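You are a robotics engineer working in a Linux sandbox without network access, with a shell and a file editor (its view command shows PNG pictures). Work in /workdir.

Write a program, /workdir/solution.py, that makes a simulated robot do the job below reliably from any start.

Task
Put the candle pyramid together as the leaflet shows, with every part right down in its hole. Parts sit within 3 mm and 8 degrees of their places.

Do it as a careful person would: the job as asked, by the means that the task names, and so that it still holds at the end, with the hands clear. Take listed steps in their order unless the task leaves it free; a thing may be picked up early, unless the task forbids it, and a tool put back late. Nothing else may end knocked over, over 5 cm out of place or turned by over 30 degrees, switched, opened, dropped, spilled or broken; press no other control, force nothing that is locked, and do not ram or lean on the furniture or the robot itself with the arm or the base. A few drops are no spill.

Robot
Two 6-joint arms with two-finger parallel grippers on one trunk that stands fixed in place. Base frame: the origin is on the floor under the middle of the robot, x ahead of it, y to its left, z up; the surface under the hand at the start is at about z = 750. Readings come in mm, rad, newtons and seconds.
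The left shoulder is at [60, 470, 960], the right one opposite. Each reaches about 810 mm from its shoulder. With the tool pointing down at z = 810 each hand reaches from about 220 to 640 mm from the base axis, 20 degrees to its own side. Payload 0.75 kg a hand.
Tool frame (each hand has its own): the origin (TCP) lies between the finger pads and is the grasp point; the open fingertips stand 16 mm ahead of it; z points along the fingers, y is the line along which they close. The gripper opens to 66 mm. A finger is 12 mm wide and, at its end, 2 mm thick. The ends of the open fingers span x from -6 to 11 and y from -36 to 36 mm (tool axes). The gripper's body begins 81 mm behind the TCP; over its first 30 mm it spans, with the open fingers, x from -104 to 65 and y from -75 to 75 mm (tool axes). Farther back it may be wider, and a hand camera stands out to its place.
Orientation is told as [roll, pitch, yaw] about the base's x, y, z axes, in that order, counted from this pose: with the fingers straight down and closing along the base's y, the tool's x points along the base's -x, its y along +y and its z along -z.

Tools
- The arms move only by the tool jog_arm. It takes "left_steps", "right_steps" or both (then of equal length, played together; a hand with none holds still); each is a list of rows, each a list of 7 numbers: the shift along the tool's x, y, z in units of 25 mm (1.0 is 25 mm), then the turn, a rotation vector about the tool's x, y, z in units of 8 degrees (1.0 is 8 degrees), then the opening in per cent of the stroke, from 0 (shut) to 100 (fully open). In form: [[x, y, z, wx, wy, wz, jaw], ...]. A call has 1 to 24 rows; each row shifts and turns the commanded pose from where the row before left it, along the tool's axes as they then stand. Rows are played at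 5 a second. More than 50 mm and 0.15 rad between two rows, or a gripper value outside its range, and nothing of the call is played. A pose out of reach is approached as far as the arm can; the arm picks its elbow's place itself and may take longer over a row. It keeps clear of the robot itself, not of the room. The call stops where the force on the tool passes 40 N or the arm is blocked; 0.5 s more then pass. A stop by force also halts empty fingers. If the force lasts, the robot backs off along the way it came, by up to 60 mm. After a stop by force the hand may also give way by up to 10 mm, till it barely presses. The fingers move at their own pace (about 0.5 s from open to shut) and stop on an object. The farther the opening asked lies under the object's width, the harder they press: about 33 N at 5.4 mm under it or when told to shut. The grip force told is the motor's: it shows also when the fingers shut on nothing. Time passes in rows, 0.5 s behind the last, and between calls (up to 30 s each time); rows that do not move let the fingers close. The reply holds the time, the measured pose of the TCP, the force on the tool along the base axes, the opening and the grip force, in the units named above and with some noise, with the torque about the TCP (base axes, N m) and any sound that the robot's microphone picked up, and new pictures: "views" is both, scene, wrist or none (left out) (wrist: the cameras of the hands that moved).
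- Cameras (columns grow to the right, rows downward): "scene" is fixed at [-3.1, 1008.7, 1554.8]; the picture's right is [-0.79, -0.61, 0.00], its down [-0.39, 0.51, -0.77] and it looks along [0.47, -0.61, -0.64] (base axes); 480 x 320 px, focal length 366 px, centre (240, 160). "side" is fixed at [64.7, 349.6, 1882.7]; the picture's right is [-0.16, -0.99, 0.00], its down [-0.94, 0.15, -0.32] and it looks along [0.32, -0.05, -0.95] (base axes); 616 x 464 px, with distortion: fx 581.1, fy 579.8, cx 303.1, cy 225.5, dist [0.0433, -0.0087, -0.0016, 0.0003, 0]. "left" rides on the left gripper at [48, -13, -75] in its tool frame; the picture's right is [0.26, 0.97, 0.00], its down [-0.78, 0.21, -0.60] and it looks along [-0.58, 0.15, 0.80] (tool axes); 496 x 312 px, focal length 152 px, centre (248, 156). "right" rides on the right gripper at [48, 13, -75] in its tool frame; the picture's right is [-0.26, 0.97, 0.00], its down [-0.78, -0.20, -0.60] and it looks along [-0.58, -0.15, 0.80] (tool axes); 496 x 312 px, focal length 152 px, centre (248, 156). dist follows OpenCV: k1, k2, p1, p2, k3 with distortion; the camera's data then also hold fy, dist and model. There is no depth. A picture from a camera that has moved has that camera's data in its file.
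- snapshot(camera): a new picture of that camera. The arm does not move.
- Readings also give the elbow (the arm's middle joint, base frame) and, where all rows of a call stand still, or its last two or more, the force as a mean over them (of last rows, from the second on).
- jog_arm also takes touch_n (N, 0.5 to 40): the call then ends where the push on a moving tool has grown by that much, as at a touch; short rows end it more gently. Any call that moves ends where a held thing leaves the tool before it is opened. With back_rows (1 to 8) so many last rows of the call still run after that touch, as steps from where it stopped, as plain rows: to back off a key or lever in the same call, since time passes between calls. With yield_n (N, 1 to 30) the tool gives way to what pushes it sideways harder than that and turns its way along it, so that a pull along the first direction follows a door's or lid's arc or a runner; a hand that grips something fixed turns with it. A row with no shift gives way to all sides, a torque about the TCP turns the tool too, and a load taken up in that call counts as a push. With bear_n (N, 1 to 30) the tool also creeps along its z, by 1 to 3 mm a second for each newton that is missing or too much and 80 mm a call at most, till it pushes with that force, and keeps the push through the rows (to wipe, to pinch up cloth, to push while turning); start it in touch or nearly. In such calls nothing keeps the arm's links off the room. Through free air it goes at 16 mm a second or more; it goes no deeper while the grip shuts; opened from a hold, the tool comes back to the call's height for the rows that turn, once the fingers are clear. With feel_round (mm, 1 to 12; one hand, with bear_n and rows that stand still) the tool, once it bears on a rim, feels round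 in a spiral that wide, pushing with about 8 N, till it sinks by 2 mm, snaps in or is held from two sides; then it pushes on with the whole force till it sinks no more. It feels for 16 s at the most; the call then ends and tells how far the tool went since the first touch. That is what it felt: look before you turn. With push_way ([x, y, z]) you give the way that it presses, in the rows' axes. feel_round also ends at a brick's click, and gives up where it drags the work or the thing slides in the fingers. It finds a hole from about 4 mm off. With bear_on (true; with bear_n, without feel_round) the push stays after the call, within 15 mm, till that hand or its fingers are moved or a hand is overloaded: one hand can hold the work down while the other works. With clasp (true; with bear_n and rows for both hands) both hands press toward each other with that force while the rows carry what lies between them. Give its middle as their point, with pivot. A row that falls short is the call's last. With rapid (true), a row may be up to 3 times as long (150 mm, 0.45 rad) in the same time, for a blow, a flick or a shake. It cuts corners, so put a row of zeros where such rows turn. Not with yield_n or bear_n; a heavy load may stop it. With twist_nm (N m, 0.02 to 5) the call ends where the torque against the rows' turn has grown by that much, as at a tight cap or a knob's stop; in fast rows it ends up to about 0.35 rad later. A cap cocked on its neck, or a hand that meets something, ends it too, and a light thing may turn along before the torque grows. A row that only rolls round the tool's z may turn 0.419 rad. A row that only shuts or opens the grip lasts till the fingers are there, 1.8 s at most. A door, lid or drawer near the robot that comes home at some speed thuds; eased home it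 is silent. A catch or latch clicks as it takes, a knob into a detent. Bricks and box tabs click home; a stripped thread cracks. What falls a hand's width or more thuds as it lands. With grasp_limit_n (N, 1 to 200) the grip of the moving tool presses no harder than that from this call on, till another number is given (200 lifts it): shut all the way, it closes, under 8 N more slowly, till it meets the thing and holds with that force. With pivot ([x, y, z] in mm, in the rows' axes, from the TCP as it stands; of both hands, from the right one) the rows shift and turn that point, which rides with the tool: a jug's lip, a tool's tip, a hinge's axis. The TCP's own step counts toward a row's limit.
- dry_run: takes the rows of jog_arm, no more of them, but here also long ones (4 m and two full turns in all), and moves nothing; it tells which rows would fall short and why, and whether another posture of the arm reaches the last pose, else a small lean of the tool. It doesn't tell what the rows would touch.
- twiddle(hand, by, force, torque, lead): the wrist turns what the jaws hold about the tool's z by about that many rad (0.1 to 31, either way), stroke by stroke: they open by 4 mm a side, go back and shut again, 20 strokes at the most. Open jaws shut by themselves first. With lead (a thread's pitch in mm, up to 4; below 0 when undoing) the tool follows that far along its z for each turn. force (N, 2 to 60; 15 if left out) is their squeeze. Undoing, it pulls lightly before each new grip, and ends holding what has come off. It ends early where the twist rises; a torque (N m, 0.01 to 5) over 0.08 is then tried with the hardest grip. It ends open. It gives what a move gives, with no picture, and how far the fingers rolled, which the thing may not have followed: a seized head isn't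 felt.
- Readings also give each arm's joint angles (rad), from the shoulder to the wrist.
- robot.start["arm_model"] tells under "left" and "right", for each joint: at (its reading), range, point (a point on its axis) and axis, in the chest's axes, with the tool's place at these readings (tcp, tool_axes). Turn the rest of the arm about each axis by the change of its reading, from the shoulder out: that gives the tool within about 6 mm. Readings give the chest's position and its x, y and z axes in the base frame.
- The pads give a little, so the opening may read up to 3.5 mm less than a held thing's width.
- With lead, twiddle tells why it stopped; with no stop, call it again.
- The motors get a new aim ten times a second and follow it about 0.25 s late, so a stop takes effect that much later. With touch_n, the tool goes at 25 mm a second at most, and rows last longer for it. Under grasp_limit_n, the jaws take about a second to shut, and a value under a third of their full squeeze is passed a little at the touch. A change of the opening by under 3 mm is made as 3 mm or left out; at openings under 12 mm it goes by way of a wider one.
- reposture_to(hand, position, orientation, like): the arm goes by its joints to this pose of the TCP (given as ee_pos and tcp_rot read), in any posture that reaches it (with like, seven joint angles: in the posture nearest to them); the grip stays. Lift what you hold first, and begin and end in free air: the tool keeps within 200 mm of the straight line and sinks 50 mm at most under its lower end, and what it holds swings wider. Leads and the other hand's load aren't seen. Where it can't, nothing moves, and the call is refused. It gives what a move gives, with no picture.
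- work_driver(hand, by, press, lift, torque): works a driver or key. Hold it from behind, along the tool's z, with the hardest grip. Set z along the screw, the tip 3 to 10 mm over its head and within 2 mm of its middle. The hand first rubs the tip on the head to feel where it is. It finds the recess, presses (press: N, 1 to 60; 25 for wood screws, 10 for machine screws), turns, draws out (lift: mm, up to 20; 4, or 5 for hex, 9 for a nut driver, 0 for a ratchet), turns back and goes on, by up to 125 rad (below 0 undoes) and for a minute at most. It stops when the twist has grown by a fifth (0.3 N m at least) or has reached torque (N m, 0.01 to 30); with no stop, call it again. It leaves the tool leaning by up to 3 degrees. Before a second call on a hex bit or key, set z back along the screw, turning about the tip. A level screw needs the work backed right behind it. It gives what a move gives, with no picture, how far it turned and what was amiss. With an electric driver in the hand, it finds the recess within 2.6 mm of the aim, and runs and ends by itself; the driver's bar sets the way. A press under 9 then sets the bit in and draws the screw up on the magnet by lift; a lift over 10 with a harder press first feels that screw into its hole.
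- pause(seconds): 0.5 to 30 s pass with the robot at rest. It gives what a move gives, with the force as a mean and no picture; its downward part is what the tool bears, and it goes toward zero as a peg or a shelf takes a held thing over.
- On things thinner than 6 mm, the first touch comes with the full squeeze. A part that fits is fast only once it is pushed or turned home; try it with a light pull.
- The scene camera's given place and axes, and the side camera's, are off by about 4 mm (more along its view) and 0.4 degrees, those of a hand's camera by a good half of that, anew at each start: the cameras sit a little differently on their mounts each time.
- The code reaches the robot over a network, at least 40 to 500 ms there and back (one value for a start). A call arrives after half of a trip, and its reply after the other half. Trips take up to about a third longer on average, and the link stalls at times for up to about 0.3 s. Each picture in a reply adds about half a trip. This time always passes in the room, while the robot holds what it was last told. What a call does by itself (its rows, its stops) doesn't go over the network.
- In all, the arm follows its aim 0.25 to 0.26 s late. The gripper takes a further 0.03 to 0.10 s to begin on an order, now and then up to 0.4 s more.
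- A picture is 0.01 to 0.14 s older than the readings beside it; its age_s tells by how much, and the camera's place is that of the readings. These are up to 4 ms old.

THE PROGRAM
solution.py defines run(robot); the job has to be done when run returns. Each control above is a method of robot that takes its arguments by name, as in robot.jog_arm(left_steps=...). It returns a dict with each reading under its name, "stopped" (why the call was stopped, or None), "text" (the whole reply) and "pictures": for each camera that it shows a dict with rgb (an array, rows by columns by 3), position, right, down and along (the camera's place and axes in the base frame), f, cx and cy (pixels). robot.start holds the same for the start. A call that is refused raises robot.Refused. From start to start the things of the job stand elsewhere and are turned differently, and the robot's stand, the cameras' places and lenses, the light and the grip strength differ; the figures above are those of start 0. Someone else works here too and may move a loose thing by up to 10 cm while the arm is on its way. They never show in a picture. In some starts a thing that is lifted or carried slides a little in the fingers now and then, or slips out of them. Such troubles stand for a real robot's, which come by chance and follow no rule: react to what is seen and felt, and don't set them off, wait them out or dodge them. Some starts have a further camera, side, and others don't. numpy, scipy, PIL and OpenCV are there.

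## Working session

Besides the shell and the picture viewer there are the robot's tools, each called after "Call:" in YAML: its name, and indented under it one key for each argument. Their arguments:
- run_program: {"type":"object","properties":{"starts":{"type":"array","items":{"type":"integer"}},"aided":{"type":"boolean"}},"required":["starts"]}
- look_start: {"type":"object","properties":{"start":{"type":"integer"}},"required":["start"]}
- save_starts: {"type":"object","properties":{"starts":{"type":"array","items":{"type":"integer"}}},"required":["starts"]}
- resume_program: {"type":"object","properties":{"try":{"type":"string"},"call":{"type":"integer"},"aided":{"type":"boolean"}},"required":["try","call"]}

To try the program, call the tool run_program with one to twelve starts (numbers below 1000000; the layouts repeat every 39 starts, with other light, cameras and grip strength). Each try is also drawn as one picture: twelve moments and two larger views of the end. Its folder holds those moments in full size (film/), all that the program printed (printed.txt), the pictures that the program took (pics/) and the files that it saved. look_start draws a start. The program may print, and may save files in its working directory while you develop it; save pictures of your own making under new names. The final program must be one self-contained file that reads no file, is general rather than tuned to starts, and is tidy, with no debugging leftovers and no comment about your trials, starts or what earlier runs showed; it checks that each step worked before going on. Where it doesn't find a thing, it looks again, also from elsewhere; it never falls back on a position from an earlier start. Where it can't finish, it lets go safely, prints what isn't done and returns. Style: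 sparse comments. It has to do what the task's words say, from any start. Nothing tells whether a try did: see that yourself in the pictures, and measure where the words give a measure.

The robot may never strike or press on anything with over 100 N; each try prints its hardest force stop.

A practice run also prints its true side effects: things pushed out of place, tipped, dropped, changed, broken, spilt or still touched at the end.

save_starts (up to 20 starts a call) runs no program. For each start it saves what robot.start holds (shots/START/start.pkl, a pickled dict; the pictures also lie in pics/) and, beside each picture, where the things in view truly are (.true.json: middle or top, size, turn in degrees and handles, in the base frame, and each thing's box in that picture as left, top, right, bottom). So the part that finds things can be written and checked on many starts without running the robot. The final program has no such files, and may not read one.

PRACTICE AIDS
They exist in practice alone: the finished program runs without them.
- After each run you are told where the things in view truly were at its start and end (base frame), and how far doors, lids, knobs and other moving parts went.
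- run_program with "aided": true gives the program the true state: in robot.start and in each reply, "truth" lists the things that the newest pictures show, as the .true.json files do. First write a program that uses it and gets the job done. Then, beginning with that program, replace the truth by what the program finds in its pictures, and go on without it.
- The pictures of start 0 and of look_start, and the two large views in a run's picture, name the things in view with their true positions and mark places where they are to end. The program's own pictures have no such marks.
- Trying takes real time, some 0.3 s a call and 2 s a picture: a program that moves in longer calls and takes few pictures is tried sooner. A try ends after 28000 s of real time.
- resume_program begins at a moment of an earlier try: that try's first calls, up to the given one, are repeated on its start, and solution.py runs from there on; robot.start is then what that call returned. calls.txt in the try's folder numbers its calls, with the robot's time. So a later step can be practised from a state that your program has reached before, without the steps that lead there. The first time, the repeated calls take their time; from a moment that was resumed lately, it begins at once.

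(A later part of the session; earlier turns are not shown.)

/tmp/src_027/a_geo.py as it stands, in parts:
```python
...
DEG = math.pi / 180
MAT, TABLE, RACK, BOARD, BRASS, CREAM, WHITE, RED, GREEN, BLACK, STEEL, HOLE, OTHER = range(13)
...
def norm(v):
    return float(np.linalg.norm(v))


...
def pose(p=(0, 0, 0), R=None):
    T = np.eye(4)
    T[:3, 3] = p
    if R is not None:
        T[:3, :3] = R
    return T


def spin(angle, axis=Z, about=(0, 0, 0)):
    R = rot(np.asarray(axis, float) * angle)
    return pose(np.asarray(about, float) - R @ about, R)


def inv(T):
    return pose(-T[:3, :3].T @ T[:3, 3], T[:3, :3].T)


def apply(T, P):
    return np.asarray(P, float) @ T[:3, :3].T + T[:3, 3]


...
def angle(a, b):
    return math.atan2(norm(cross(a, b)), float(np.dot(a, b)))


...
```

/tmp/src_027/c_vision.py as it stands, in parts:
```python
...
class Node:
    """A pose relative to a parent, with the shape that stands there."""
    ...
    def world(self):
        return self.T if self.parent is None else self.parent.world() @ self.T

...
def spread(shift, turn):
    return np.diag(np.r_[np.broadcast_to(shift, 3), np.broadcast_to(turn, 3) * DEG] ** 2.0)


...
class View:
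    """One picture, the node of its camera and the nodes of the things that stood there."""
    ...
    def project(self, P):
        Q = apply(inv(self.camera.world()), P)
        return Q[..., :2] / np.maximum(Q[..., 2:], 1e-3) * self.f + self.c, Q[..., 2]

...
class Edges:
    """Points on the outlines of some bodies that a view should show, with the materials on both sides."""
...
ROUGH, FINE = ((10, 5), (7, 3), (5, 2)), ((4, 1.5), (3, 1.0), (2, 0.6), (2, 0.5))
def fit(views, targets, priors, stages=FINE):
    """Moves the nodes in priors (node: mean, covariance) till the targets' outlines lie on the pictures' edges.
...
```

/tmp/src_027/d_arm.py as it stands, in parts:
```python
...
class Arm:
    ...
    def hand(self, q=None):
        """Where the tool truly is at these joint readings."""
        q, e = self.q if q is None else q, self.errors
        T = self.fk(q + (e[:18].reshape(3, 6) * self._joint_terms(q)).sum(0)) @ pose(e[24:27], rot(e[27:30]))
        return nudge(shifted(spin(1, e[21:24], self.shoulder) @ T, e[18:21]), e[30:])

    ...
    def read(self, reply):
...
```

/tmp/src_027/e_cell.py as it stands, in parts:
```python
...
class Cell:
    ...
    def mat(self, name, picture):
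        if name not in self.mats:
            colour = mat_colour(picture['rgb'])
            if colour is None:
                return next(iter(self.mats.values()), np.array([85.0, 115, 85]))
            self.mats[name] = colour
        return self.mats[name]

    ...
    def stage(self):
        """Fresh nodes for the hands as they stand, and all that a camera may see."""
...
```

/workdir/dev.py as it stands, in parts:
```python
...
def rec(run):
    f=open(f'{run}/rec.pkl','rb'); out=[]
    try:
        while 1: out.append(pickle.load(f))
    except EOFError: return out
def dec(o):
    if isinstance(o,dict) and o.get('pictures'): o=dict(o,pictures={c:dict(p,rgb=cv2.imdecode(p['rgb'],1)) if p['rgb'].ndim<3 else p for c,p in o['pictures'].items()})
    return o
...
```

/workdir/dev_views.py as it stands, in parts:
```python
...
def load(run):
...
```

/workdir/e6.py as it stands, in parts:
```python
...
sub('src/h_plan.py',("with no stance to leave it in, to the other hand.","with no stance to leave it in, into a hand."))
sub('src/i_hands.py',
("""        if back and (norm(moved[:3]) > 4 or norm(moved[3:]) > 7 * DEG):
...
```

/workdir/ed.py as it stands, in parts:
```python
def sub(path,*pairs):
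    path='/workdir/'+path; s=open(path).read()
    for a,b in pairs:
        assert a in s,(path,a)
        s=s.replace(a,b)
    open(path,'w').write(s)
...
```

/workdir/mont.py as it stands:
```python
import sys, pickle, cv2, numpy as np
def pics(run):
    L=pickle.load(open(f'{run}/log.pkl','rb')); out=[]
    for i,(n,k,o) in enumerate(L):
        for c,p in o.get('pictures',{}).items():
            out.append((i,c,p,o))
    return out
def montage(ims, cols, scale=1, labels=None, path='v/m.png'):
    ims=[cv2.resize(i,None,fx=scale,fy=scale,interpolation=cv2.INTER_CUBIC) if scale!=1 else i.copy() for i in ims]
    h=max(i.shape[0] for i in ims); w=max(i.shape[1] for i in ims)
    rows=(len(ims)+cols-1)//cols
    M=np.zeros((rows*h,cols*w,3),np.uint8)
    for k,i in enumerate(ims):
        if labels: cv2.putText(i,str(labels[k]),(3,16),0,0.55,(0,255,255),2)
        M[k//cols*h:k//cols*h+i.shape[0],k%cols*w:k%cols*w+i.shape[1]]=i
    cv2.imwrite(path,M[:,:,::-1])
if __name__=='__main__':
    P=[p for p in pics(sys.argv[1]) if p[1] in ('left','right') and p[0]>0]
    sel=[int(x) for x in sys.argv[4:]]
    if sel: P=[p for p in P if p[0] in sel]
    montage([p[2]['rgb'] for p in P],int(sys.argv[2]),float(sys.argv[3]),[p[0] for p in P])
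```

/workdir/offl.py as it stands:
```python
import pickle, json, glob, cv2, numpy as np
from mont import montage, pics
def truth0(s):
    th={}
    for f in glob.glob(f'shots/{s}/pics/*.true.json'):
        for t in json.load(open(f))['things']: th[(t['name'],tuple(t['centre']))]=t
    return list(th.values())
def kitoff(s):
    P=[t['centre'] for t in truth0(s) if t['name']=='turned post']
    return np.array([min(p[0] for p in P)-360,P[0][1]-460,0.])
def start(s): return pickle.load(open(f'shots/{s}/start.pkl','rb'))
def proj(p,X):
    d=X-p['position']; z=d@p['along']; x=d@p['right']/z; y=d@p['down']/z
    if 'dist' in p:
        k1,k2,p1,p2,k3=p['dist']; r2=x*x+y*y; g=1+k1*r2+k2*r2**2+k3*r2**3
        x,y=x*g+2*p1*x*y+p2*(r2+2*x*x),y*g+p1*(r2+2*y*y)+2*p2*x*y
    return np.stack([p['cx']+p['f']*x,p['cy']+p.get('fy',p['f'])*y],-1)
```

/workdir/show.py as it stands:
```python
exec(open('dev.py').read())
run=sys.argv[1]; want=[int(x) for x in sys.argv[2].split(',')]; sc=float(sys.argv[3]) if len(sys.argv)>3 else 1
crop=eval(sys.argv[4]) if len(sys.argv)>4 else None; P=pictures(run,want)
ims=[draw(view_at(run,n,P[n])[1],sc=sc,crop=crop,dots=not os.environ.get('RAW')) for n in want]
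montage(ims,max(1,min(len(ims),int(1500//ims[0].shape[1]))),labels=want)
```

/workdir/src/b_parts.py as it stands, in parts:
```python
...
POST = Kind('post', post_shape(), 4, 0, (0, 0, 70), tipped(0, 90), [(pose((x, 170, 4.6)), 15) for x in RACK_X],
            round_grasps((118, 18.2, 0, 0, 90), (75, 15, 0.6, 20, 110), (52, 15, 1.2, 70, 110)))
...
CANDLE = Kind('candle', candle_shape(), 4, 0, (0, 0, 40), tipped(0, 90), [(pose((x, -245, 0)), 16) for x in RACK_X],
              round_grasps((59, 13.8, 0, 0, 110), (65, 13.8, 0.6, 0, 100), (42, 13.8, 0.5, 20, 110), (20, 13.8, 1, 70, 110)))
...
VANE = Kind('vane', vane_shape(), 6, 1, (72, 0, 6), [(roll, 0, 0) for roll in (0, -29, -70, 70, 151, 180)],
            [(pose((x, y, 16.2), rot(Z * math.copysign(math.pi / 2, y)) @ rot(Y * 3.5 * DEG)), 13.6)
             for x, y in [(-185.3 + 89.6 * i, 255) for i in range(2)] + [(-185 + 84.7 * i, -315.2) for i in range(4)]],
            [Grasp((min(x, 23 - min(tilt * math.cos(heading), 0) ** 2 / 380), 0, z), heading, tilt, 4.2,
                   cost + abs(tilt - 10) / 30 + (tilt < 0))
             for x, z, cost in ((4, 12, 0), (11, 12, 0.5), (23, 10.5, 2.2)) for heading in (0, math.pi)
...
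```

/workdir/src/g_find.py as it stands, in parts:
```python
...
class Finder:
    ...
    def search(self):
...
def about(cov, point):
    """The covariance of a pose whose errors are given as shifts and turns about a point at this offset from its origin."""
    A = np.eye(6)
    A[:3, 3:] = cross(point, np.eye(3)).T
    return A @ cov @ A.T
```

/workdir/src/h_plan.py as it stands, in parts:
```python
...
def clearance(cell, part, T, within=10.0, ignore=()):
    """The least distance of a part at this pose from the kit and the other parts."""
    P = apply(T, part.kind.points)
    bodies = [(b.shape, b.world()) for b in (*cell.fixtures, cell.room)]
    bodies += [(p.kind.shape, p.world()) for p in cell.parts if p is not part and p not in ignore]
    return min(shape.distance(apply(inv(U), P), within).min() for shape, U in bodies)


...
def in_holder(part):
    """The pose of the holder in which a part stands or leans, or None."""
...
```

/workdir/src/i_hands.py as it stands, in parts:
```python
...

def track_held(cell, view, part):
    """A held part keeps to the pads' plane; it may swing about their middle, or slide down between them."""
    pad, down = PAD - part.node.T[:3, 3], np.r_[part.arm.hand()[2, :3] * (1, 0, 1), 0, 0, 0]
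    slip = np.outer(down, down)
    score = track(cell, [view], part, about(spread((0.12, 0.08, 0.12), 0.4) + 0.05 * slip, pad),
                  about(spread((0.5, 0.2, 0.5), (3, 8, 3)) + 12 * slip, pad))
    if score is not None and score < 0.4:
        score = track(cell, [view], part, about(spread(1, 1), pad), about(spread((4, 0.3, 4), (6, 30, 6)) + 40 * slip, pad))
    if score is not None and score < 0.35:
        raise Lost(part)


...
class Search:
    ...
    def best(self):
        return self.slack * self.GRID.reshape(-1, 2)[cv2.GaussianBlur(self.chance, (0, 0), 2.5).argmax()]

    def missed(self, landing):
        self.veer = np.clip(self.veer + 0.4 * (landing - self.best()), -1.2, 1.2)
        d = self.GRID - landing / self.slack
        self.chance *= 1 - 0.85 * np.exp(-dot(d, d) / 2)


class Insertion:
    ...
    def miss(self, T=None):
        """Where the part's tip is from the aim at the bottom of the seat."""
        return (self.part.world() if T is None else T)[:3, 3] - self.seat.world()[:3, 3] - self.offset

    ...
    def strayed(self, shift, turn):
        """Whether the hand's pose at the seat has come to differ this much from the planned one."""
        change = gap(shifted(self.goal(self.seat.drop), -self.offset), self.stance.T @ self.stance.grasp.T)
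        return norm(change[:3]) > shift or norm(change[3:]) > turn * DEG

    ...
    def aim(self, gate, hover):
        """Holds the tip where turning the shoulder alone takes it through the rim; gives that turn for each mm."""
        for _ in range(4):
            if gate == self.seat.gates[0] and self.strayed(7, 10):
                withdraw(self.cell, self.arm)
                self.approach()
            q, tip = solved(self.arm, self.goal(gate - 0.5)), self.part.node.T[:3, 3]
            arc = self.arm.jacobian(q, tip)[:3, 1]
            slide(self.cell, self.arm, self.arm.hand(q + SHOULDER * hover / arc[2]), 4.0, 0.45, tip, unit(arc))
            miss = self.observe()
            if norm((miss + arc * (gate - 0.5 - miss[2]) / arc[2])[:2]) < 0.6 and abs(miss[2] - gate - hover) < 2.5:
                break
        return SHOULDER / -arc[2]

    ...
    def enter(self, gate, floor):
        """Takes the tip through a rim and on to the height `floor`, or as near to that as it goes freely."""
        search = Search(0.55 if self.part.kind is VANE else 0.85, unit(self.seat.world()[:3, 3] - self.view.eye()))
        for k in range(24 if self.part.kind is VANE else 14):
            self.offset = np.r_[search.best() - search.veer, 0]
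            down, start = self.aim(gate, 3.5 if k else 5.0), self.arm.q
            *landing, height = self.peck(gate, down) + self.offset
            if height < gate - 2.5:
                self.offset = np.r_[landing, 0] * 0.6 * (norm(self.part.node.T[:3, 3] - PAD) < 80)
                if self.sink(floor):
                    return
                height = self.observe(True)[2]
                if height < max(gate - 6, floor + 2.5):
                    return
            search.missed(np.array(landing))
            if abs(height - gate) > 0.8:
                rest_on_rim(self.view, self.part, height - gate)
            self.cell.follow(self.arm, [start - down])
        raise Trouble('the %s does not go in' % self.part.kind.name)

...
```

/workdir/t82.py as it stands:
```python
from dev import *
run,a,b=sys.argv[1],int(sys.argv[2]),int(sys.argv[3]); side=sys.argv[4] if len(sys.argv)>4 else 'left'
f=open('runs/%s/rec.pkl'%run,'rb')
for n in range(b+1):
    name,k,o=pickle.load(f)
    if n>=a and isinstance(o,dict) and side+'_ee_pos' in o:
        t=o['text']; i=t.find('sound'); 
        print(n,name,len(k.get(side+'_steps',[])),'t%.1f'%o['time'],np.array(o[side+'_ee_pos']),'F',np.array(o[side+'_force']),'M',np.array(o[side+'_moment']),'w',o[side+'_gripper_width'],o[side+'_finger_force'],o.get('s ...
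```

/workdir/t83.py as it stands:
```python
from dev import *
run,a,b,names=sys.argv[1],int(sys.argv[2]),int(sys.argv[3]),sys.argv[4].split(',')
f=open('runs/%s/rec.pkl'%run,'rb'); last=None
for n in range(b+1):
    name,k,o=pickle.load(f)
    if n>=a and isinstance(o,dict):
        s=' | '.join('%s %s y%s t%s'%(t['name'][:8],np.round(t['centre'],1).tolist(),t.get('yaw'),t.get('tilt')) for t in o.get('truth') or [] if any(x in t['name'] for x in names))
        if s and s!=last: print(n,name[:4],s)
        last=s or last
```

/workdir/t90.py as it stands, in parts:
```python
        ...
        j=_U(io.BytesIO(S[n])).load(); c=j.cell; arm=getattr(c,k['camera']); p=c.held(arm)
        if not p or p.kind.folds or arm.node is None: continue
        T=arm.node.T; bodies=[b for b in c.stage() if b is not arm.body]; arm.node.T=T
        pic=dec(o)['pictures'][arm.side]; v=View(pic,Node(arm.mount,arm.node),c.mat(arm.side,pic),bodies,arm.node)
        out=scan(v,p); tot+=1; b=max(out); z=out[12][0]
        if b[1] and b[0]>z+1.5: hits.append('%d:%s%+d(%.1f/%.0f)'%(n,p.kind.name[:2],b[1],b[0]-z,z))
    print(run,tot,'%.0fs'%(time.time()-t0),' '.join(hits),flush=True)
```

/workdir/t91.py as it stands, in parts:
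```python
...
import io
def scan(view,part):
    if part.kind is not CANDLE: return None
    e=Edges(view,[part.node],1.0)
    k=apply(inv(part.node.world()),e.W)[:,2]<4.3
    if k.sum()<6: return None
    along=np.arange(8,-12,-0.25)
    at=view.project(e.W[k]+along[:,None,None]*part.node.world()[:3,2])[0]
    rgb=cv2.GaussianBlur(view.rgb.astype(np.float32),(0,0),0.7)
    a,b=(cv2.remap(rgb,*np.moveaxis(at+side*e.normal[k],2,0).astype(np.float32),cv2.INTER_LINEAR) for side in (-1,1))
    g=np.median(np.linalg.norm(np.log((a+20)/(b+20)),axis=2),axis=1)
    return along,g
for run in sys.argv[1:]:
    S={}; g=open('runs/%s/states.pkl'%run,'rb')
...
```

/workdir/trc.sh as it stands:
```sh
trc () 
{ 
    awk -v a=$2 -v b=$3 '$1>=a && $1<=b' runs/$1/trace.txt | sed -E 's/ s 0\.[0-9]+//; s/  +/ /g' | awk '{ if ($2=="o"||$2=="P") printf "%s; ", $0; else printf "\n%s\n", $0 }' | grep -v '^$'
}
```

```bash
cd /workdir && . ./trc.sh; trc 027_start78 883 1080 | cut -c1-2200; echo; trc 027_start78 1506 1700 | cut -c1-2200
```

```text
883 taken w 3 [0,0.1,-0.4,0,0.5,-0.7]
883 -- leave final [-1,-21,183] tool 10 c 1.2
889 o [-0.1,-2.1,34.6] t 1; 899 o [-0.6,-3.1,20.8] t 0.9; 909 o [-1.2,-2.9,21.1] t 0.8; 919 o [-1.2,-3.6,21.1] t 1.2; 929 o [-1.1,-3.6,21.1] t 1.1; 931 P [-0.5,-4.7,20] t 1.6; 942 o [-0.1,-6.2,19] t 0.4 off [0.2,1.2]; 
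944 ! approach again
950 o [2.8,-4.3,30.1] t 3 off [0.2,1.2]; 960 o [-2.1,-5,17] t 1.3 off [0.2,1.2]; 
962 ! approach again
968 o [0.4,-1.2,31.2] t 3.9 off [0.2,1.2]; 978 o [0.1,-3.6,19.1] t 4.1 off [0.2,1.2]; 988 o [2.5,-4.1,19.2] t 10.8 off [0.2,1.2]; 990 P [3,-4.3,17.7] t 11 off [0.2,1.2]; 1001 o [5,-7.7,19.4] t 18 off [-1.1,1.2]; 
1003 ! approach again
1009 o [-12.6,16.8,35.6] t 23.6 off [-1.1,1.2]; 1015 o [-0.4,-0.8,19.8] t 0.8 off [-1.1,1.2]; 
1018 ! approach again
1024 o [-0.6,-0.1,30.2] t 1 off [-1.1,1.2]; 1028 o [0.3,0,17.3] t 1.2 off [-1.1,1.2]; 1030 P [0.7,-0.3,13.3] t 1.6 off [-1.1,1.2]; 1032 P [0.8,-0.5,12.9] t 1.8 off [-1.1,1.2]; 1040 o [-0.1,0.1,17.8] t 0.6 off [-1,0.7]; 1042 P [0.6,-0.1,14.8] t 1 off [-1,0.7]; 1053 o [0.6,0.2,18.1] t 0.1 off [-0.6,0.2]; 1057 o [0,0.2,18.8] t 0.4 off [-0.6,0.2]; 1059 P [0.1,-0.1,14.5] t 0.6 off [-0.6,0.2]; 1066 o [0.7,-0.5,19.6] t 0.3 off [-0.1,0]; 1075 o [-0.4,0.7,18.4] t 0.7 off [-0.1,0]; 1078 o [0.6,0.2,19.4] t 0.8 off [-0.1,0]; 1080 o [0.6,0.2,18.7] t 0.8 off [-0.1,0]; 

1506 ! put_away
1506 -- leave relay [-185,255,16] tool 26 c 0.6
1513 o [0.2,1.2,29.3] t 0.2; 1521 o [-0.3,-0.1,18.5] t 1; 1523 P [-1.1,-0.5,10.3] t 0.9; 
1525 STUCK [1.9,-0.6,6.1]
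1526 P [1.3,-0.4,7.9] t 2.2 off [-0.7,-0.3]; 
1528 ! approach again
1534 o [-0.8,-0.3,29] t 0.5 off [0.4,0.2]; 1536 o [-0.3,-0.2,17.4] t 0.4 off [0.4,0.2]; 1538 P [2.5,0.7,16.9] t 0.8 off [0.4,0.2]; 1543 o [0.6,-0.1,16.2] t 0.6 off [-0.7,-0.2]; 1545 P [2.3,1.5,15] t 0.5 off [-0.7,-0.2]; 1552 o [0.1,0.1,17.4] t 0.5 off [-1.2,-0.7]; 1554 P [1.6,0.3,14] t 0.2 off [-1.2,-0.7]; 1562 o [-0.4,-0.3,15.6] t 0.9 off [-1.2,-0.2]; 1564 P [-0.1,-0.7,11.8] t 0.5 off [-1.2,-0.2]; 1566 P [0,-0.3,11.6] t 0.3 off [-1.2,-0.2]; 1571 o [0.5,0,15.3] t 1.6 off [-0.7,0.2]; 1573 P [1.3,0.4,14.3] t 1.4 off [-0.7,0.2]; 1580 o [0,-0.7,17.2] t 0.8 off [-1.1,-0.1]; 1584 o [-0.4,0.2,17.3] t 0.8 off [-1.1,-0.1]; 1586 P [0.6,0.5,11.7] t 0.7 off [-1.1,-0.1]; 1588 P [0.6,0.7,11.5] t 0.7 off [-1.1,-0.1]; 1592 o [-0.2,-0.6,16.9] t 1.1 off [-0.8,-0.6]; 1593 o [-0.1,-0.5,16.8] t 1.1 off [-0.8,-0.6]; 1595 P [2,0.5,15.3] t 0.5 off [-0.8,-0.6]; 1603 o [-0.3,-0.8,15.8] t 0.7 off [-1.4,-0.7]; 1607 o [-0.3,-0.6,15.7] t 0.7 off [-1.4,-0.7]; 1610 o [-0.1,-0.4,15.8] t 0.8 off [-1.4,-0.7]; 1612 P [0.6,-0.2,12.2] t 0.2 off [-1.4,-0.7]; 1614 P [0.7,-0.3,12.1] t 0.1 off [-1.4,-0.7]; 1621 o [0.1,-0.3,16.1] t 0.7 off [-1,-0.2]; 1623 P [2.2,0.8,14.5] t 0.5 off [-1,-0.2]; 1633 o [-1.1,0.4,16.6] t 1.4 off [-1.2,-0.4]; 1642 o [-0.3,-0.8,16.1] t 1.4 off [-1.2,-0.4]; 1646 o [-0.7,-0.3,15.7] t 0.7 off [-1.2,-0.4]; 1648 o [0.2,-0.5,15.7] t 1 off [-1.2,-0.4]; 1650 P [0.4,-0.1,11.6] t 0.2 off [-1.2,-0.4]; 1652 P [0.1,0,11.4] t 0.1 off [-1.2,-0.4]; 1659 o [0,-0.1,17.2] t 0.5 off [-0.7,-0.2]; 1661 P [1.7,0.7,15.2] t 0.2 off [-0.7,-0.2]; 1665 o [-0.8,-0.3,17.3] t 0.8 off [-1.1,-0.4]; 1669 o [-0.1,-0.2,17.3] t 1 off [-1.1,-0.4]; 1671 P [0.2,-0.6,11.9] t 0.5 off [-1.1,-0.4]; 1673 P [0.3,-0.6,11.9] t 0.6 off [-1.1,-0.4]; 1681 o [0.2,-0.1,16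] t 0.5 off [-1,0.2]; 1683 P [0.5,0.2,12.6] t 0.6 off [-1,0.2]; 1693 o [-1.7,0.4,16.5] t 0.5 off [-0.5,-0.9]; 
```

```bash
cd /workdir && python - <<'E'
from ed import *
sub('src/i_hands.py',
("""def track_held(cell, view, part):
    \"\"\"A held part keeps to the pads' plane; it may swing about their middle, or slide down between them.\"\"\"
""","""def find_tip(view, part):
    \"\"\"A candle that slides along its axis changes only its end in the picture; this looks along the axis for that.\"\"\"
    e, along = Edges(view, [part.node], 1.0), np.arange(-12, 4.1, 0.25)
    end = apply(inv(part.node.world()), e.W)[:, 2] < 4.3
    if end.sum() < 6:
        return
    uv = view.project(e.W[end] + along[:, None, None] * part.node.world()[:3, 2])[0]
    shade = np.log(cv2.GaussianBlur(view.rgb.astype(np.float32), (0, 0), 0.7) + 20)
    a, b = (cv2.remap(shade, (uv + side * e.normal[end]).astype(np.float32), None, cv2.INTER_LINEAR) for side in (-1, 1))
    step = np.median(np.linalg.norm(a - b, axis=2), axis=1)
    here = step[np.abs(along) < 0.8].max()
    peaks = along[1:-1][(step[1:-1] > step[:-2]) & (step[1:-1] >= step[2:]) & (step[1:-1] > max(0.4, 2.2 * here))]
    if here < 0.28 and len(peaks):
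        part.node.T = part.node.T @ pose(Z * min(peaks, key=abs))


def track_held(cell, view, part):
    \"\"\"A held part keeps to the pads' plane; it may swing about their middle, or slide down between them.\"\"\"
    if part.kind is CANDLE and clearance(cell, part, part.node.world()) > 5:
        find_tip(view, part)
"""),
("""        for _ in range(4):
            if gate == self.seat.gates[0] and self.strayed(7, 10):""","""        for k in range(4):
            if gate == self.seat.gates[0] and self.strayed(7, 10):"""),
("""            if norm((miss + arc * (gate - 0.5 - miss[2]) / arc[2])[:2]) < 0.6 and abs(miss[2] - gate - hover) < 2.5:
                break
""","""            aside = norm((miss + arc * (gate - 0.5 - miss[2]) / arc[2])[:2])
            if aside < 0.6 and abs(miss[2] - gate - hover) < 2.5:
                break
            if k and aside > 1.8 and gate == self.seat.gates[0]:
                hover = min(hover + 4, 12)
"""),
("""        for k in range(24 if self.part.kind is VANE else 14):
            self.offset = np.r_[search.best() - search.veer, 0]
            down, start = self.aim(gate, 3.5 if k else 5.0), self.arm.q
""","""        hover = 5.0
        for _ in range(24 if self.part.kind is VANE else 14):
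            self.offset = np.r_[search.best() - search.veer, 0]
            down, start = self.aim(gate, hover), self.arm.q
"""),
("""            search.missed(np.array(landing))
""","""            search.missed(np.array(landing))
            hover = 3.5 + np.clip(height - gate - 1, 0, 4)
"""))
s=open('t90.py').read()
a=s.index('def scan'); b=s.index('for run in')
s=s[:a]+s[b:]
s=s.replace("""out=scan(v,p); tot+=1; b=max(out); z=out[12][0]
        if b[1] and b[0]>z+1.5: hits.append('%d:%s%+d(%.1f/%.0f)'%(n,p.kind.name[:2],b[1],b[0]-z,z))""",
"""if p.kind is not CANDLE or clearance(c,p,p.node.world())<=5: continue
        T0=p.node.T; find_tip(v,p); tot+=1; d=(inv(T0)@p.node.T)[2,3]
        if abs(d)>.01: track_held(c,v,p); hits.append('%d:%+.1f>%+.1f'%(n,d,(inv(T0)@p.node.T)[2,3]))""")
open('t91.py','w').write(s)
E
(python t91.py 027_start{78,81,85,87,90,92} > o1.txt &  python t91.py 027_start{93,94,99,104,109,111} > o2.txt; wait) 2>&1 | tail -3; cat o1.txt o2.txt; . ./trc.sh; trc 027_start81 290 900 | cut -c1-420
```

```text
027_start78 16 2s 
027_start81 0 1s 
027_start85 16 2s 
027_start87 18 2s 
027_start90 23 3s 706:-3.5>-3.6 710:-3.7>-3.8 713:-4.0>-4.1 715:-4.5>-4.5 836:-5.7>-5.7 839:-6.0>-6.1
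027_start92 18 2s 
027_start93 16 2s 
027_start94 19 3s 
027_start99 10 2s 
027_start104 18 2s 517:-9.3>-9.1
027_start109 21 3s 568:-5.0>-5.0 583:-5.8>-5.7 586:-4.5>-4.5 705:-3.8>-0.2
027_start111 15 1s 
290 == survey 19 seated 4
290 == take post l [74,170,5] tilt 1 g [0,118] 20 tool 20 c 0 t 418 wall 692 65 base [-8.1,-3.5]
307 taken w 15.1 [0.1,-0.1,-0.4,-0.2,0.2,0.1]
307 -- leave final [39,44,5] tool 20 c 0
313 o [-1.5,1.1,29.8] t 0.3; 316 o [0.3,-0.1,19.3] t 0.4; 318 P [-0.3,-0.4,10.9] t 0.2; 
320 sunk [-0.7,0.5,-0.3]
323 seated post [0.2,0.1,0] t 0.2
323 == take post l [-78,-40,33] tilt 99 g [0,75] 50 tool 49 c 1.1 t 469 wall 763 69 base [-8.9,-3.6]
338 taken w 14.8 [0,0.1,0.7,0,0.1,0.1]
338 -- leave final [-56,-51,5] tool 50 c 0.5
346 o [-0.3,0.4,29.9] t 0.6; 353 o [-0.1,-0.3,18.8] t 0.6; 355 P [-0.5,-1.3,12.8] t 0.3; 357 P [-0.8,-1.3,9.7] t 0.4; 
359 sunk [-0.3,0,1.2]
362 seated post [0,0.3,0] t 0.4
362 == drag [-69,0,0] from [526.1,242.4]
385 == dragged [458.3,223.6] -4.21
385 == drag [-1.2,18.8,0] from [458.3,223.6]
406 == dragged [455.9,242.2] -4.35
406 == take post l [139,172,-1] tilt 79 g [0,75] 70 tool 17 c 2.6 t 635 wall 1108 112 base [-8.7,-3]
410 ! TROUBLE the post is not where it was in take>seize>reach>review>track_loose
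412 ! forget post
448 == survey 19 seated 6
448 == drag [-25.4,42.4,0] from [455.9,242.2]
468 == dragged [432.8,284] -3.35
468 == take post l [170,170,0] tilt 90 g [-3,76] 70 tool 23 c 1.4 t 760 wall 1316 153 base [-8.7,-2.9]
472 ! TROUBLE the post is not where it was in take>seize>reach>review>track_loose
474 ! forget post
510 == survey 19 seated 6
510 == take post l [196,126,3] tilt 91 g [-3,76] 70 tool 34 c 2.2 t 833 wall 1399 170 base [-8.8,-2.5]
518 ! unsure look 0.48
520 ! unsure look 0.2
530 ! unsure look 0.18
533 ! unsure look 0.31
533 taken w 13.9 [1,0.1,-5.5,0.1,4.4,-0.2]
533 -- leave final [-56,46,5] tool 70 c 1.1
540 o [-0.2,0.1,31.5] t 0.5; 542 o [0.4,1.8,20.5] t 2.9; 544 o [-0.2,-0.2,19.1] t 0.9; 546 P [-2.2,-0.4,9.9] t 0.4; 
549 STUCK [0.1,-0.1,2.6]
550 P [0.1,0.6,2.4] t 0.6 off [-1.3,-0.2]; 
553 doubt post [-0.7,0.8,2.1] t 14
557 ! NOT SEATED post [0.3,2.3,2.8] t 15.9
557 ! TROUBLE the post is not right down in step>advance>carry_out
559 == take post l [-56,48,8] tilt 16 g [0,118] 20 tool 15 c 0.1 t 910 wall 1494 176 base [-8.7,-2.7]
575 taken w 15.1 [0.1,-0.1,-0.7,-0.4,0.4,0.2]
575 -- leave final [-56,46,5] tool 20 c 0
581 o [-1.7,0.1,29.7] t 0.3; 586 o [0,0.5,18.9] t 0.5; 588 P [-1,0.9,10.1] t 0.7; 
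591 STUCK [3.3,-1.4,1.3]
592 P [0.5,-0.5,1.4] t 0.8; 
595 doubt post [2.1,-0.8,2] t 8.6
599 ! NOT SEATED post [-0.4,0.5,2.1] t 12.7
599 ! TROUBLE the post is not right down in step>advance>carry_out
601 == take post l [-56,46,7] tilt 13 g [0,118] 20 tool 11 c 0.1 t 969 wall 1626 181 base [-8.6,-2.7]
608 ! replan
608 == take post l [-57,48,8] tilt 18 g [0,118] 20 tool 10 c 0.1 t 983 wall 1643 182 base [-8.7,-2.6]
623 taken w 15.1 [-0.1,-0.3,0.1,0.2,0.3,-0.1]
623 -- leave final [-56,46,5] tool 20 c 0.2
629 o [-0.7,0.1,31.3] t 0.1; 632 o [0.2,0.3,19.4] t 0.6; 634 P [-1.4,0.8,10.5] t 0.5; 
637 STUCK [1.4,-1.5,0.1]
638 P [0.8,-1.2,0.2] t 0.1; 
641 ! TROUBLE the post is not where it was in seated
645 ! TROUBLE the post is not where it was in seated
647 ! forget post
684 == survey 19 seated 6
684 == take post l [-55,45,8] tilt 16 g [0,118] 20 tool 8 c 0.4 t 1095 wall 1828 197 base [-8.9,-2.7]
701 taken w 15.1 [0.3,0,-0.3,-0.2,-0.4,0.1]
701 -- leave final [-57,45,5] tool 20 c 0.2
708 o [-0.9,0,31.3] t 0; 718 o [-0.4,-0.8,19.7] t 0.6; 727 o [-0.2,0.9,19.5] t 0.5; 736 o [-0.1,-0.3,20] t 0.6; 738 P [-2.1,-0.1,10.1] t 0.8; 
741 STUCK [2.6,-1.2,2.1]
742 P [1.2,-0.6,2.1] t 0.3; 
745 doubt post [0.2,0,2.9] t 2.2
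749 seated post [0.9,-0.6,0.1] t 2.9
766 == audit [] 7
766 == take cross frame l [111,292,0] tilt 1 g [27,10] 10 tool 10 c 0.1 t 1232 wall 2045 203 base [-8.8,-2.7]
776 ! unsure look 0.84
781 ! unsure look 0.65
784 ! unsure look 0.72
784 taken w 22.3 [-0.2,0,-0.3,-0.1,-0.3,0.3]
784 -- leave final [-9,-3,129] tool 10 c 0.1
791 o [0.2,-0.2,33.9] t 0.3; 799 o [0,0.1,21.9] t 0.5; 801 P [-0.3,0.7,13.6] t 3.7; 
804 STUCK [1.4,-1.5,5.4]
805 P [1.3,-0.7,10.1] t 7.2 off [-0.2,0.4]; 
808 doubt cross frame [0.3,0.1,9.9] t 7.2
811 ! NOT SEATED cross frame [0.2,0.1,9.5] t 6.9
811 ! TROUBLE the cross frame is not right down in step>advance>carry_out
```

```bash
cd /workdir && python show.py 027_start104 "517" 3 "(180,0,330,150)" 2>&1 | tail -3; cp v/m.png v/m1.png; python show.py 027_start81 "550,553,557,592,599,749" 1 2>&1 | tail -3; python t83.py 027_start81 546 557 post | cut -c1-250; python t82.py 027_start81 545 553
```

```text
546 snap turned p [468.0, 229.0, 838.0] y-5.0 t0 | turned p [376.0, 330.0, 845.0] y-18.0 t179 | turned p [372.0, 235.0, 838.0] y113.0 t0 | turned p [474.0, 325.0, 838.0] y-114.0 t0
547 jog_ turned p [468.0, 229.0, 838.0] y-5.0 t0 | turned p [377.0, 330.0, 840.0] y-18.0 t178 | turned p [372.0, 235.0, 838.0] y113.0 t0 | turned p [474.0, 325.0, 838.0] y-114.0 t0
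548 jog_ turned p [468.0, 229.0, 838.0] y-5.0 t0 | turned p [376.0, 330.0, 837.0] y-17.0 t178 | turned p [372.0, 235.0, 838.0] y113.0 t0 | turned p [474.0, 325.0, 838.0] y-114.0 t0
549 jog_ turned p [468.0, 229.0, 838.0] y-5.0 t0 | turned p [376.0, 329.0, 837.0] y-17.0 t178 | turned p [372.0, 235.0, 838.0] y113.0 t0 | turned p [474.0, 325.0, 838.0] y-114.0 t0
551 jog_ turned p [468.0, 229.0, 838.0] y-5.0 t0 | turned p [373.0, 315.0, 836.0] y-18.0 t164 | turned p [372.0, 235.0, 838.0] y113.0 t0 | turned p [474.0, 325.0, 838.0] y-114.0 t0
545 jog_arm 5 t893.0 [378.9 343.  849.9] F [ 0.7  1.1 -0.1] M [-0.01  0.07  0.01] w 13.6 33.1 None []
547 jog_arm 4 t894.8 [379.1 343.  845.4] F [ 0.5  1.3 -1.4] M [ 0.02 -0.01 -0.01] w 13.6 33.2 None []
548 jog_arm 4 t896.3 [379.  343.3 842.8] F [ 0.  -0.1  3.5] M [0.02 0.04 0.01] w 13.6 33.6 None []
549 jog_arm 3 t897.5 [379.1 343.2 842.8] F [0.3 0.2 1.3] M [ 0.01 -0.01  0.02] w 13.6 33.1 None []
551 jog_arm 3 t899.3 [379.1 343.4 842.7] F [-1.   0.1 -0.2] M [-0.01  0.01 -0.03] w 34.8 0.1 None []
552 jog_arm 9 t901.7 [405.1 368.7 858.9] F [ 0.4 -0.5 -1.1] M [-0.01  0.01  0.01] w 34.8 0.2 None []
```

View /workdir/v/m.png

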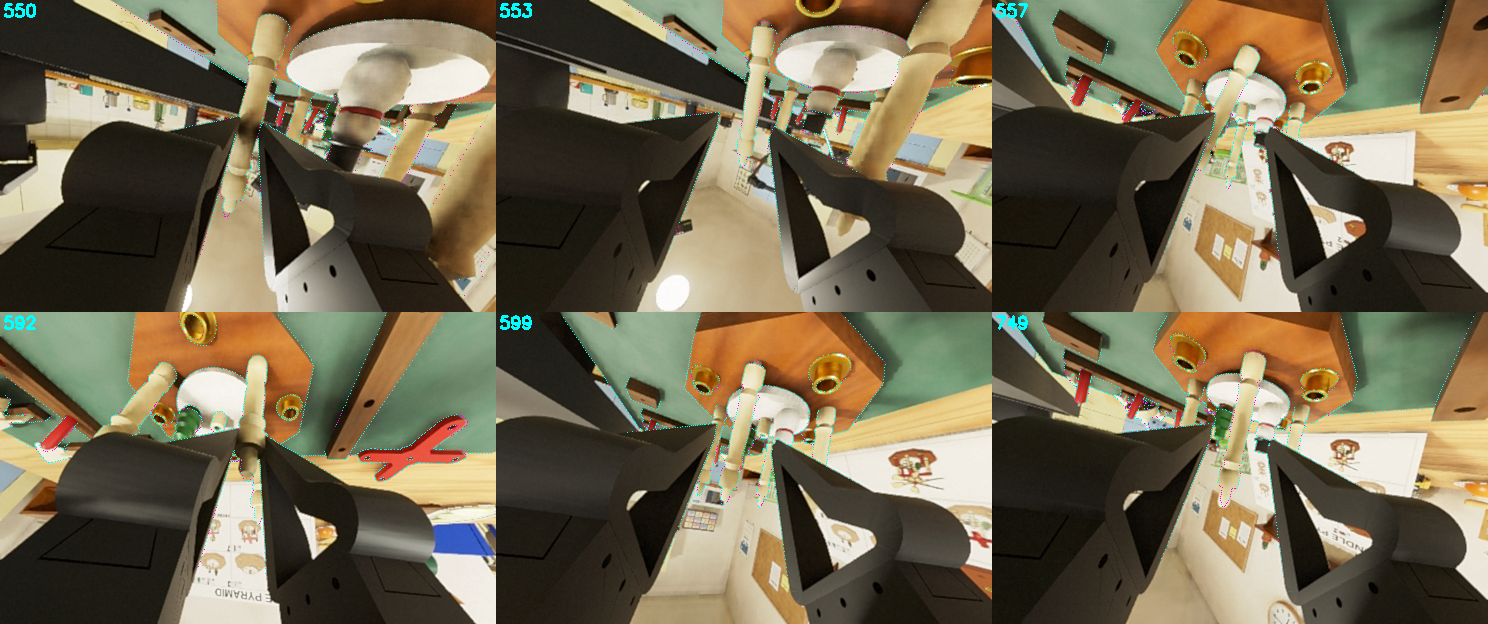

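View /workdir/v/m1.png

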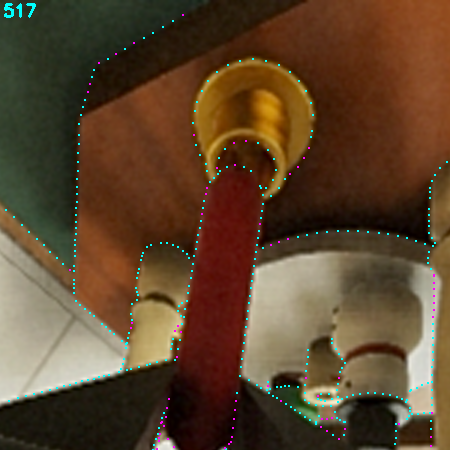

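```bash
cd /workdir && python - <<'E'
from ed import *
sub('src/i_hands.py',
("np.arange(-12, 4.1, 0.25)","np.arange(-10, 6.1, 0.25)"),
("    if end.sum() < 6:\n","    if end.sum() < 6 or (e.outer[end] == BRASS).mean() > 0.3:\n"))
s=open('t90.py').read()
a=s.index('def scan'); b=s.index('for run in')
s=s[:a]+'''def ends(view,part):
    start=part.node.T; out=[]; mid=69.5 if part.kind is POST else 34.6
    for T in (start,start@spin(math.pi,X,(0,0,mid))):
        part.node.T=T
        fit([view],[part.node],{part.node:(T,about(spread(0.7,1),T[:3,2]*mid))},ROUGH[2:]+FINE)
        e=Edges(view,[part.node],1.0)
        if not len(e.uv): out.append((0,0,0)); continue
        r,q=e.search(2); b=np.minimum(q*2.5,1)/(1+(r/0.9)**4)
        k=np.abs(apply(inv(part.node.world()),e.W)[:,2]-mid)>(55 if part.kind is POST else 28)
        out.append(((b-.5).sum(),(b-.5)[k].sum(),k.sum()))
    part.node.T=start
    return np.array(out)
'''+s[b:]
a=s.index("        if not p or p.kind.folds"); 
s=s[:a]+'''        if arm.node is None: continue
        held=p is not None
        if not held:
            near=[q for q in c.parts if q.kind in (POST,CANDLE) and not q.seat and in_holder(q) is None and norm(apply(q.world(),q.kind.key)-arm.hand()[:3,3])<150]
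            if not near: continue
            p=near[0]
        if p.kind not in (POST,CANDLE): continue
        T=arm.node.T; bodies=[b for b in c.stage() if b is not arm.body]; arm.node.T=T
        pic=dec(o)['pictures'][arm.side]; v=View(pic,Node(arm.mount,arm.node),c.mat(arm.side,pic),bodies,arm.node)
        out=ends(v,p); d=out[0]-out[1]
        if held: hits.append((p.kind is POST,*d[:2],n))
        else: print('  ',n,p.kind.name,round(angle(p.node.T[:3,2],Z)/DEG),d[:2],out[:,2])
    h=np.array(hits)
    for k in (1,0):
        if (h[:,0]==k).any(): x=h[h[:,0]==k]; print(run,k,len(x),np.percentile(x[:,1],[5,25,50]),np.percentile(x[:,2],[5,25,50]),x[x[:,2]<-1][:,2:].round().astype(int).tolist()[:14])
'''
open('t92.py','w').write(s)
E
(python t92.py 027_start{78,81,85,87,90,92} > o1.txt &  python t92.py 027_start{93,94,99,104,109,111} > o2.txt; wait) 2>&1 | tail -3; cat o1.txt o2.txt
```

```text
027_start78 1 24 [4.27 6.91 8.51] [3.44 6.44 7.85] []
027_start78 0 32 [-2.2  -0.79  0.5 ] [-1.45 -0.47  0.36] [[-1, 430], [-1, 455], [-2, 507], [-1, 532], [-1, 544]]
   260 post 0 [-0.85 -1.24] [16. 14.]
   264 post 0 [-7.24 -1.73] [23. 21.]
   299 post 79 [-0.71 -1.03] [24. 21.]
   304 post 79 [-3.25 -1.79] [24. 21.]
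   327 post 99 [17.55 16.28] [41. 39.]
   330 post 99 [24.49 20.45] [41. 40.]
   332 post 99 [32.66 30.27] [41. 40.]
   335 post 99 [26.36 26.8 ] [38. 37.]
   410 post 79 [ 0.83 -0.88] [40. 41.]
   472 post 90 [6.77 8.29] [40. 40.]
   515 post 91 [-6.87 -6.87] [14. 15.]
   518 post 92 [ 3.61 -2.04] [33. 32.]
   520 post 92 [ 9.9  -2.03] [25. 21.]
   530 post 93 [-1.92 -4.91] [21. 20.]
   553 post 14 [ 0.3  -1.05] [20. 18.]
   557 post 16 [-3.53 -1.65] [3. 6.]
   563 post 16 [-5.15 -2.67] [16. 11.]
   566 post 16 [-2.97 -3.16] [16. 14.]
   568 post 16 [-2.28 -5.22] [14. 12.]
   572 post 17 [-9.16 -9.25] [14. 11.]
   595 post 9 [-0.54  1.31] [9. 8.]
   599 post 13 [-6.69 -0.49] [21. 19.]
   605 post 15 [-4.15 -0.5 ] [16. 15.]
   611 post 18 [-5.44 -3.56] [14. 11.]
   614 post 18 [-7.   -7.22] [18. 15.]
   616 post 18 [-3.02 -4.6 ] [20. 16.]
   620 post 18 [-3.71 -4.32] [20. 16.]
   641 post 0 [-2.82 -1.69] [14.  9.]
   645 post 0 [ 0.3  -1.04] [23. 20.]
   690 post 16 [-4.27 -4.61] [16. 14.]
   693 post 16 [-9.58 -9.11] [18. 14.]
   695 post 16 [ -9.25 -11.78] [20. 17.]
   698 post 16 [-12.76 -12.27] [20. 18.]
   745 post 2 [-13.25 -10.09] [18. 17.]
027_start81 1 54 [-10.75  -4.64   0.6 ] [-9.78 -4.59  2.  ] [[-3, 533], [-5, 537], [-3, 540], [-9, 542], [-11, 544], [-4, 546], [-3, 575], [-1, 578], [-5, 581], [-4, 586], [-4, 588], [-3, 592], [-3, 623], [-3, 626]]
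027_start85 1 25 [3.96 7.45 8.35] [5.   5.84 7.53] []
027_start85 0 23 [-2.86 -1.19  0.6 ] [-1.44 -0.47  0.58] [[-2, 453], [-1, 492], [-1, 522], [-1, 550]]
027_start87 1 22 [ 4.75  7.91 12.32] [ 6.06  9.25 13.25] []
027_start87 0 39 [-1.15  0.1   3.15] [-0.32  0.26  3.42] [[-2, 552]]
   361 post 86 [20.06 19.  ] [40. 38.]
   364 post 85 [23.68 24.54] [38. 39.]
   368 post 85 [22.45 23.58] [37. 38.]
   374 post 85 [25.49 24.12] [34. 36.]
   394 post 90 [24.43 21.45] [41. 39.]
   397 post 90 [22.94 22.43] [41. 40.]
   399 post 90 [28.73 25.66] [40. 41.]
   402 post 90 [23.63 23.01] [38. 34.]
   1019 candle 90 [3.85 3.58] [28. 27.]
   1022 candle 90 [-0.98 -0.23] [29. 28.]
   1025 candle 90 [5.39 6.87] [29. 30.]
   1028 candle 90 [4.05 5.42] [31. 30.]
027_start90 1 26 [ 3.35  8.07 11.41] [ 6.07 10.5  13.79] []
027_start90 0 79 [-2.3   0.3   2.36] [-2.21  0.16  2.32] [[-1, 566], [-2, 605], [-1, 638], [-3, 855], [-2, 865], [-6, 867], [-4, 878], [-1, 896], [-2, 900]]
027_start92 1 23 [3.44 5.78 8.22] [4.11 7.72 8.73] []
027_start92 0 30 [-0.75  0.84  3.17] [-1.17  1.17  2.91] [[-1, 443], [-1, 475]]
   178 post 0 [-0.88 -0.06] [16. 13.]
   182 post 0 [-2.31 -0.68] [23. 21.]
   226 post 90 [8.94 5.82] [24. 20.]
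   229 post 90 [4.81 3.76] [28. 29.]
   232 post 90 [7.57 7.41] [24. 19.]
   237 post 90 [11.86 11.43] [24. 19.]
   301 post 90 [22.08 18.72] [40. 41.]
   341 post 91 [16.6  16.09] [42. 39.]
   344 post 91 [16.89 16.61] [40. 41.]
   347 post 91 [22.1  18.73] [41. 40.]
   350 post 91 [22.48 20.57] [40. 37.]
   376 post 91 [13.65 11.19] [42. 39.]
   416 post 91 [14.42 10.93] [39. 41.]
   419 post 91 [13.46 14.14] [40. 39.]
   422 post 91 [18.26 17.42] [41. 38.]
   424 post 91 [19.36 15.57] [41. 39.]
   433 post 91 [21.11 16.72] [41. 39.]
   711 post 90 [9.39 9.88] [23. 20.]
   714 post 91 [18.78 16.52] [39. 36.]
   718 post 91 [20.36 17.17] [30. 28.]
   728 post 91 [19.47 13.69] [27. 25.]
   731 post 91 [15.71 13.35] [28. 28.]
027_start93 1 33 [5.12 6.53 9.06] [5.63 7.86 9.13] []
027_start93 0 30 [-3.11 -1.69 -0.6 ] [-2.9  -1.75 -0.48] [[-1, 867], [-2, 1007], [-2, 1011], [-3, 1014], [-2, 1024], [-2, 1040], [-2, 1049], [-3, 1090], [-3, 1162]]
027_start94 1 23 [3.45 5.35 6.95] [4.38 6.26 7.45] []
027_start94 0 30 [-2.17 -0.47  0.36] [-1.38 -0.2   0.7 ] [[-1, 518], [-1, 595], [-2, 605]]
027_start99 1 26 [ 7.7   9.11 10.21] [ 7.62  8.64 10.82] []
027_start99 0 28 [-2.29  0.89  3.06] [-1.39  1.03  3.23] [[-2, 522], [-4, 530], [-1, 604]]
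   34 candle 90 [-0.4  -0.94] [19. 17.]
   37 candle 90 [-1.32 -1.37] [19. 18.]
   39 candle 90 [-2.7  -2.77] [17. 15.]
   42 candle 90 [-3.25 -2.83] [16. 14.]
   445 candle 91 [-0.46 -0.79] [18. 20.]
   448 candle 91 [-0.82 -1.23] [23. 23.]
   451 candle 91 [1.01 1.48] [17. 19.]
   455 candle 91 [0.64 1.12] [17. 18.]
   478 candle 91 [0 0] [0 0]
   484 candle 91 [-2.65 -2.65] [3. 5.]
   487 candle 91 [0 0] [0 0]
   489 candle 91 [0 0] [0 0]
   499 candle 91 [0 0] [0 0]
   580 candle 90 [-0.2   0.69] [17. 16.]
   583 candle 90 [3.55 1.48] [12. 14.]
   585 candle 90 [1.83 2.01] [13. 13.]
   589 candle 90 [3.26 3.2 ] [13. 13.]
   656 candle 90 [-5.14 -5.07] [19. 20.]
   659 candle 90 [-6.83 -6.48] [28. 29.]
   662 candle 90 [-6.5  -6.35] [28. 30.]
   672 candle 89 [-3.95 -4.09] [28. 29.]
027_start104 1 22 [1.98 4.69 6.24] [3.29 6.   7.33] []
027_start104 0 28 [-0.54  0.91  2.19] [-0.35  0.84  2.28] [[-3, 696]]
   562 candle 6 [3.66 2.91] [13. 13.]
   565 candle 6 [4.74 4.66] [13. 13.]
   776 candle 89 [1.43 1.56] [27. 29.]
   823 candle 89 [4.03 3.04] [27. 29.]
   826 candle 89 [5.88 6.09] [27. 29.]
   829 candle 89 [8.06 8.89] [27. 29.]
   835 candle 89 [5.99 6.32] [28. 29.]
027_start109 1 20 [2.79 5.76 8.01] [ 6.7   8.85 10.5 ] []
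027_start109 0 67 [-6.05 -2.75  0.18] [-4.77 -2.95  0.12] [[-2, 526], [-2, 533], [-3, 535], [-1, 590], [-2, 595], [-2, 600], [-5, 602], [-2, 607], [-2, 609], [-3, 615], [-1, 618], [-5, 620], [-4, 623], [-4, 625]]
027_start111 1 22 [ 3.94  7.47 10.99] [ 4.41  7.87 10.01] []
027_start111 0 24 [-2.45 -0.89  1.51] [-1.39 -0.75  1.61] [[-1, 429], [-2, 442], [-1, 466], [-1, 473], [-1, 479]]
```

```bash
cd /workdir && . ./trc.sh; trc 027_start99 575 702 | cut -c1-260; cat > t93.py <<'E'
from dev import *
import glob
for run in sorted(glob.glob('runs/02[4-7]_*')):
    if not os.path.exists(run+'/rec.pkl'): continue
    f=open(run+'/rec.pkl','rb'); last={}; n=0; first=None
    while 1:
        try: o=pickle.load(f)[2]
        except Exception: break
        if isinstance(o,dict) and o.get('truth'):
            t=[(x['name'][:6],x['centre'],x['tilt']) for x in o['truth'] if ('candle' in x['name'] or 'post' in x['name']) and 'pyramid' not in x['name']]
            if first is None: first=[x for x in t if x[2]>20]
            for x in t:
                if x[2]>150 and x[1][2]>800: last.setdefault(x[0],[]).append(n)
        n+=1
    print(run[5:],first,{k:(v[0],v[-1],len(v)) for k,v in last.items()},n)
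E
python t93.py | cut -c1-250
```

```text
591 taken w 12.5 [0.2,-0.2,-0.2,-0.4,-1.9,0.3]
591 -- leave final [-1,85,22] tool 40 c 0.5
598 o [0.6,0.8,29.4] t 0.3; 600 o [-0.4,0.4,16.3] t 0.6; 602 o [0.1,0.2,16.6] t 0.9; 604 P [-0.1,-0.1,9.4] t 0.4; 
606 sunk [0.3,-0.1,0.3]
609 seated candle [-0.1,-0.2,0] t 0.8
609 == take candle r [75,-245,0] tilt 1 g [0,59] 50 tool 49 c 0.6 t 1137 wall 1953 247 base [-2.5,1.9]
626 taken w 12.5 [0.1,0.2,-0.5,0.4,-1.1,-0.4]
626 -- leave final [-85,3,22] tool 50 c 1.3
633 o [0.8,-1.2,26.2] t 0.3; 640 o [-0.5,-0.1,16.6] t 0.5; 642 P [-0.4,-0.6,8.3] t 0.2; 
643 STUCK [-0.4,1.5,8.4]
644 P [-0.2,0,8.3] t 0.5 off [-0.3,-0.4]; 655 o [0.8,-0.1,14.2] t 0.2 off [0.5,0.5]; 664 o [-0.9,-0.1,14.4] t 0.6 off [0.5,0.5]; 673 o [-0.6,-0.3,15.5] t 0.6 off [0.5,0.5]; 682 o [-0.7,-0.7,16.4] t 0.7 off [0.5,0.5]; 684 P [-1.4,-1.3,6.9] t 1.2 off [0.5,0.5]; 
686 sunk [0.2,0.3,1.4]
689 seated candle [0.1,0,0] t 0.5
702 seated post [0.1,-0.2,0] t 0.6
702 seated candle [-0.2,-0.1,0] t 0.3
702 == audit [0.8] 12
702 == take hub shaft l [120,-202,34] tilt 90 g [0,159] 50 tool 44 c 0.5 t 1297 wall 2255 256 base [-0.7,3.1]
024_start0 [] {} 1342
024_start21 [] {} 2011
024_start22 [] {'turned': (537, 941, 405)} 3789
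024_start35 [] {} 1341
025_start14 [] {} 1291
025_start21 [] {} 1517
025_start22 [] {} 1027
025_start26 [] {} 1326
025_start5 [] {} 1501
025_start9 [] {} 1160
026_start41 [] {} 1938
026_start42 [] {} 1402
026_start48 [] {} 1163
026_start51 [] {} 1195
026_start54 [] {} 971
026_start55 [] {} 1361
026_start60 [] {} 2215
026_start64 [] {} 1244
026_start68 [] {} 1279
026_start70 [] {} 1380
026_start72 [] {} 1011
026_start73 [] {} 1329
027_start104 [] {} 1171
027_start109 [] {} 1811
027_start111 [] {} 637
027_start78 [] {} 2290
027_start81 [] {'turned': (535, 815, 281)} 816
027_start85 [] {} 1158
027_start87 [] {} 1380
027_start90 [] {} 2082
027_start92 [] {} 1303
027_start93 [] {} 1711
027_start94 [] {} 1678
027_start99 [] {} 1472
```

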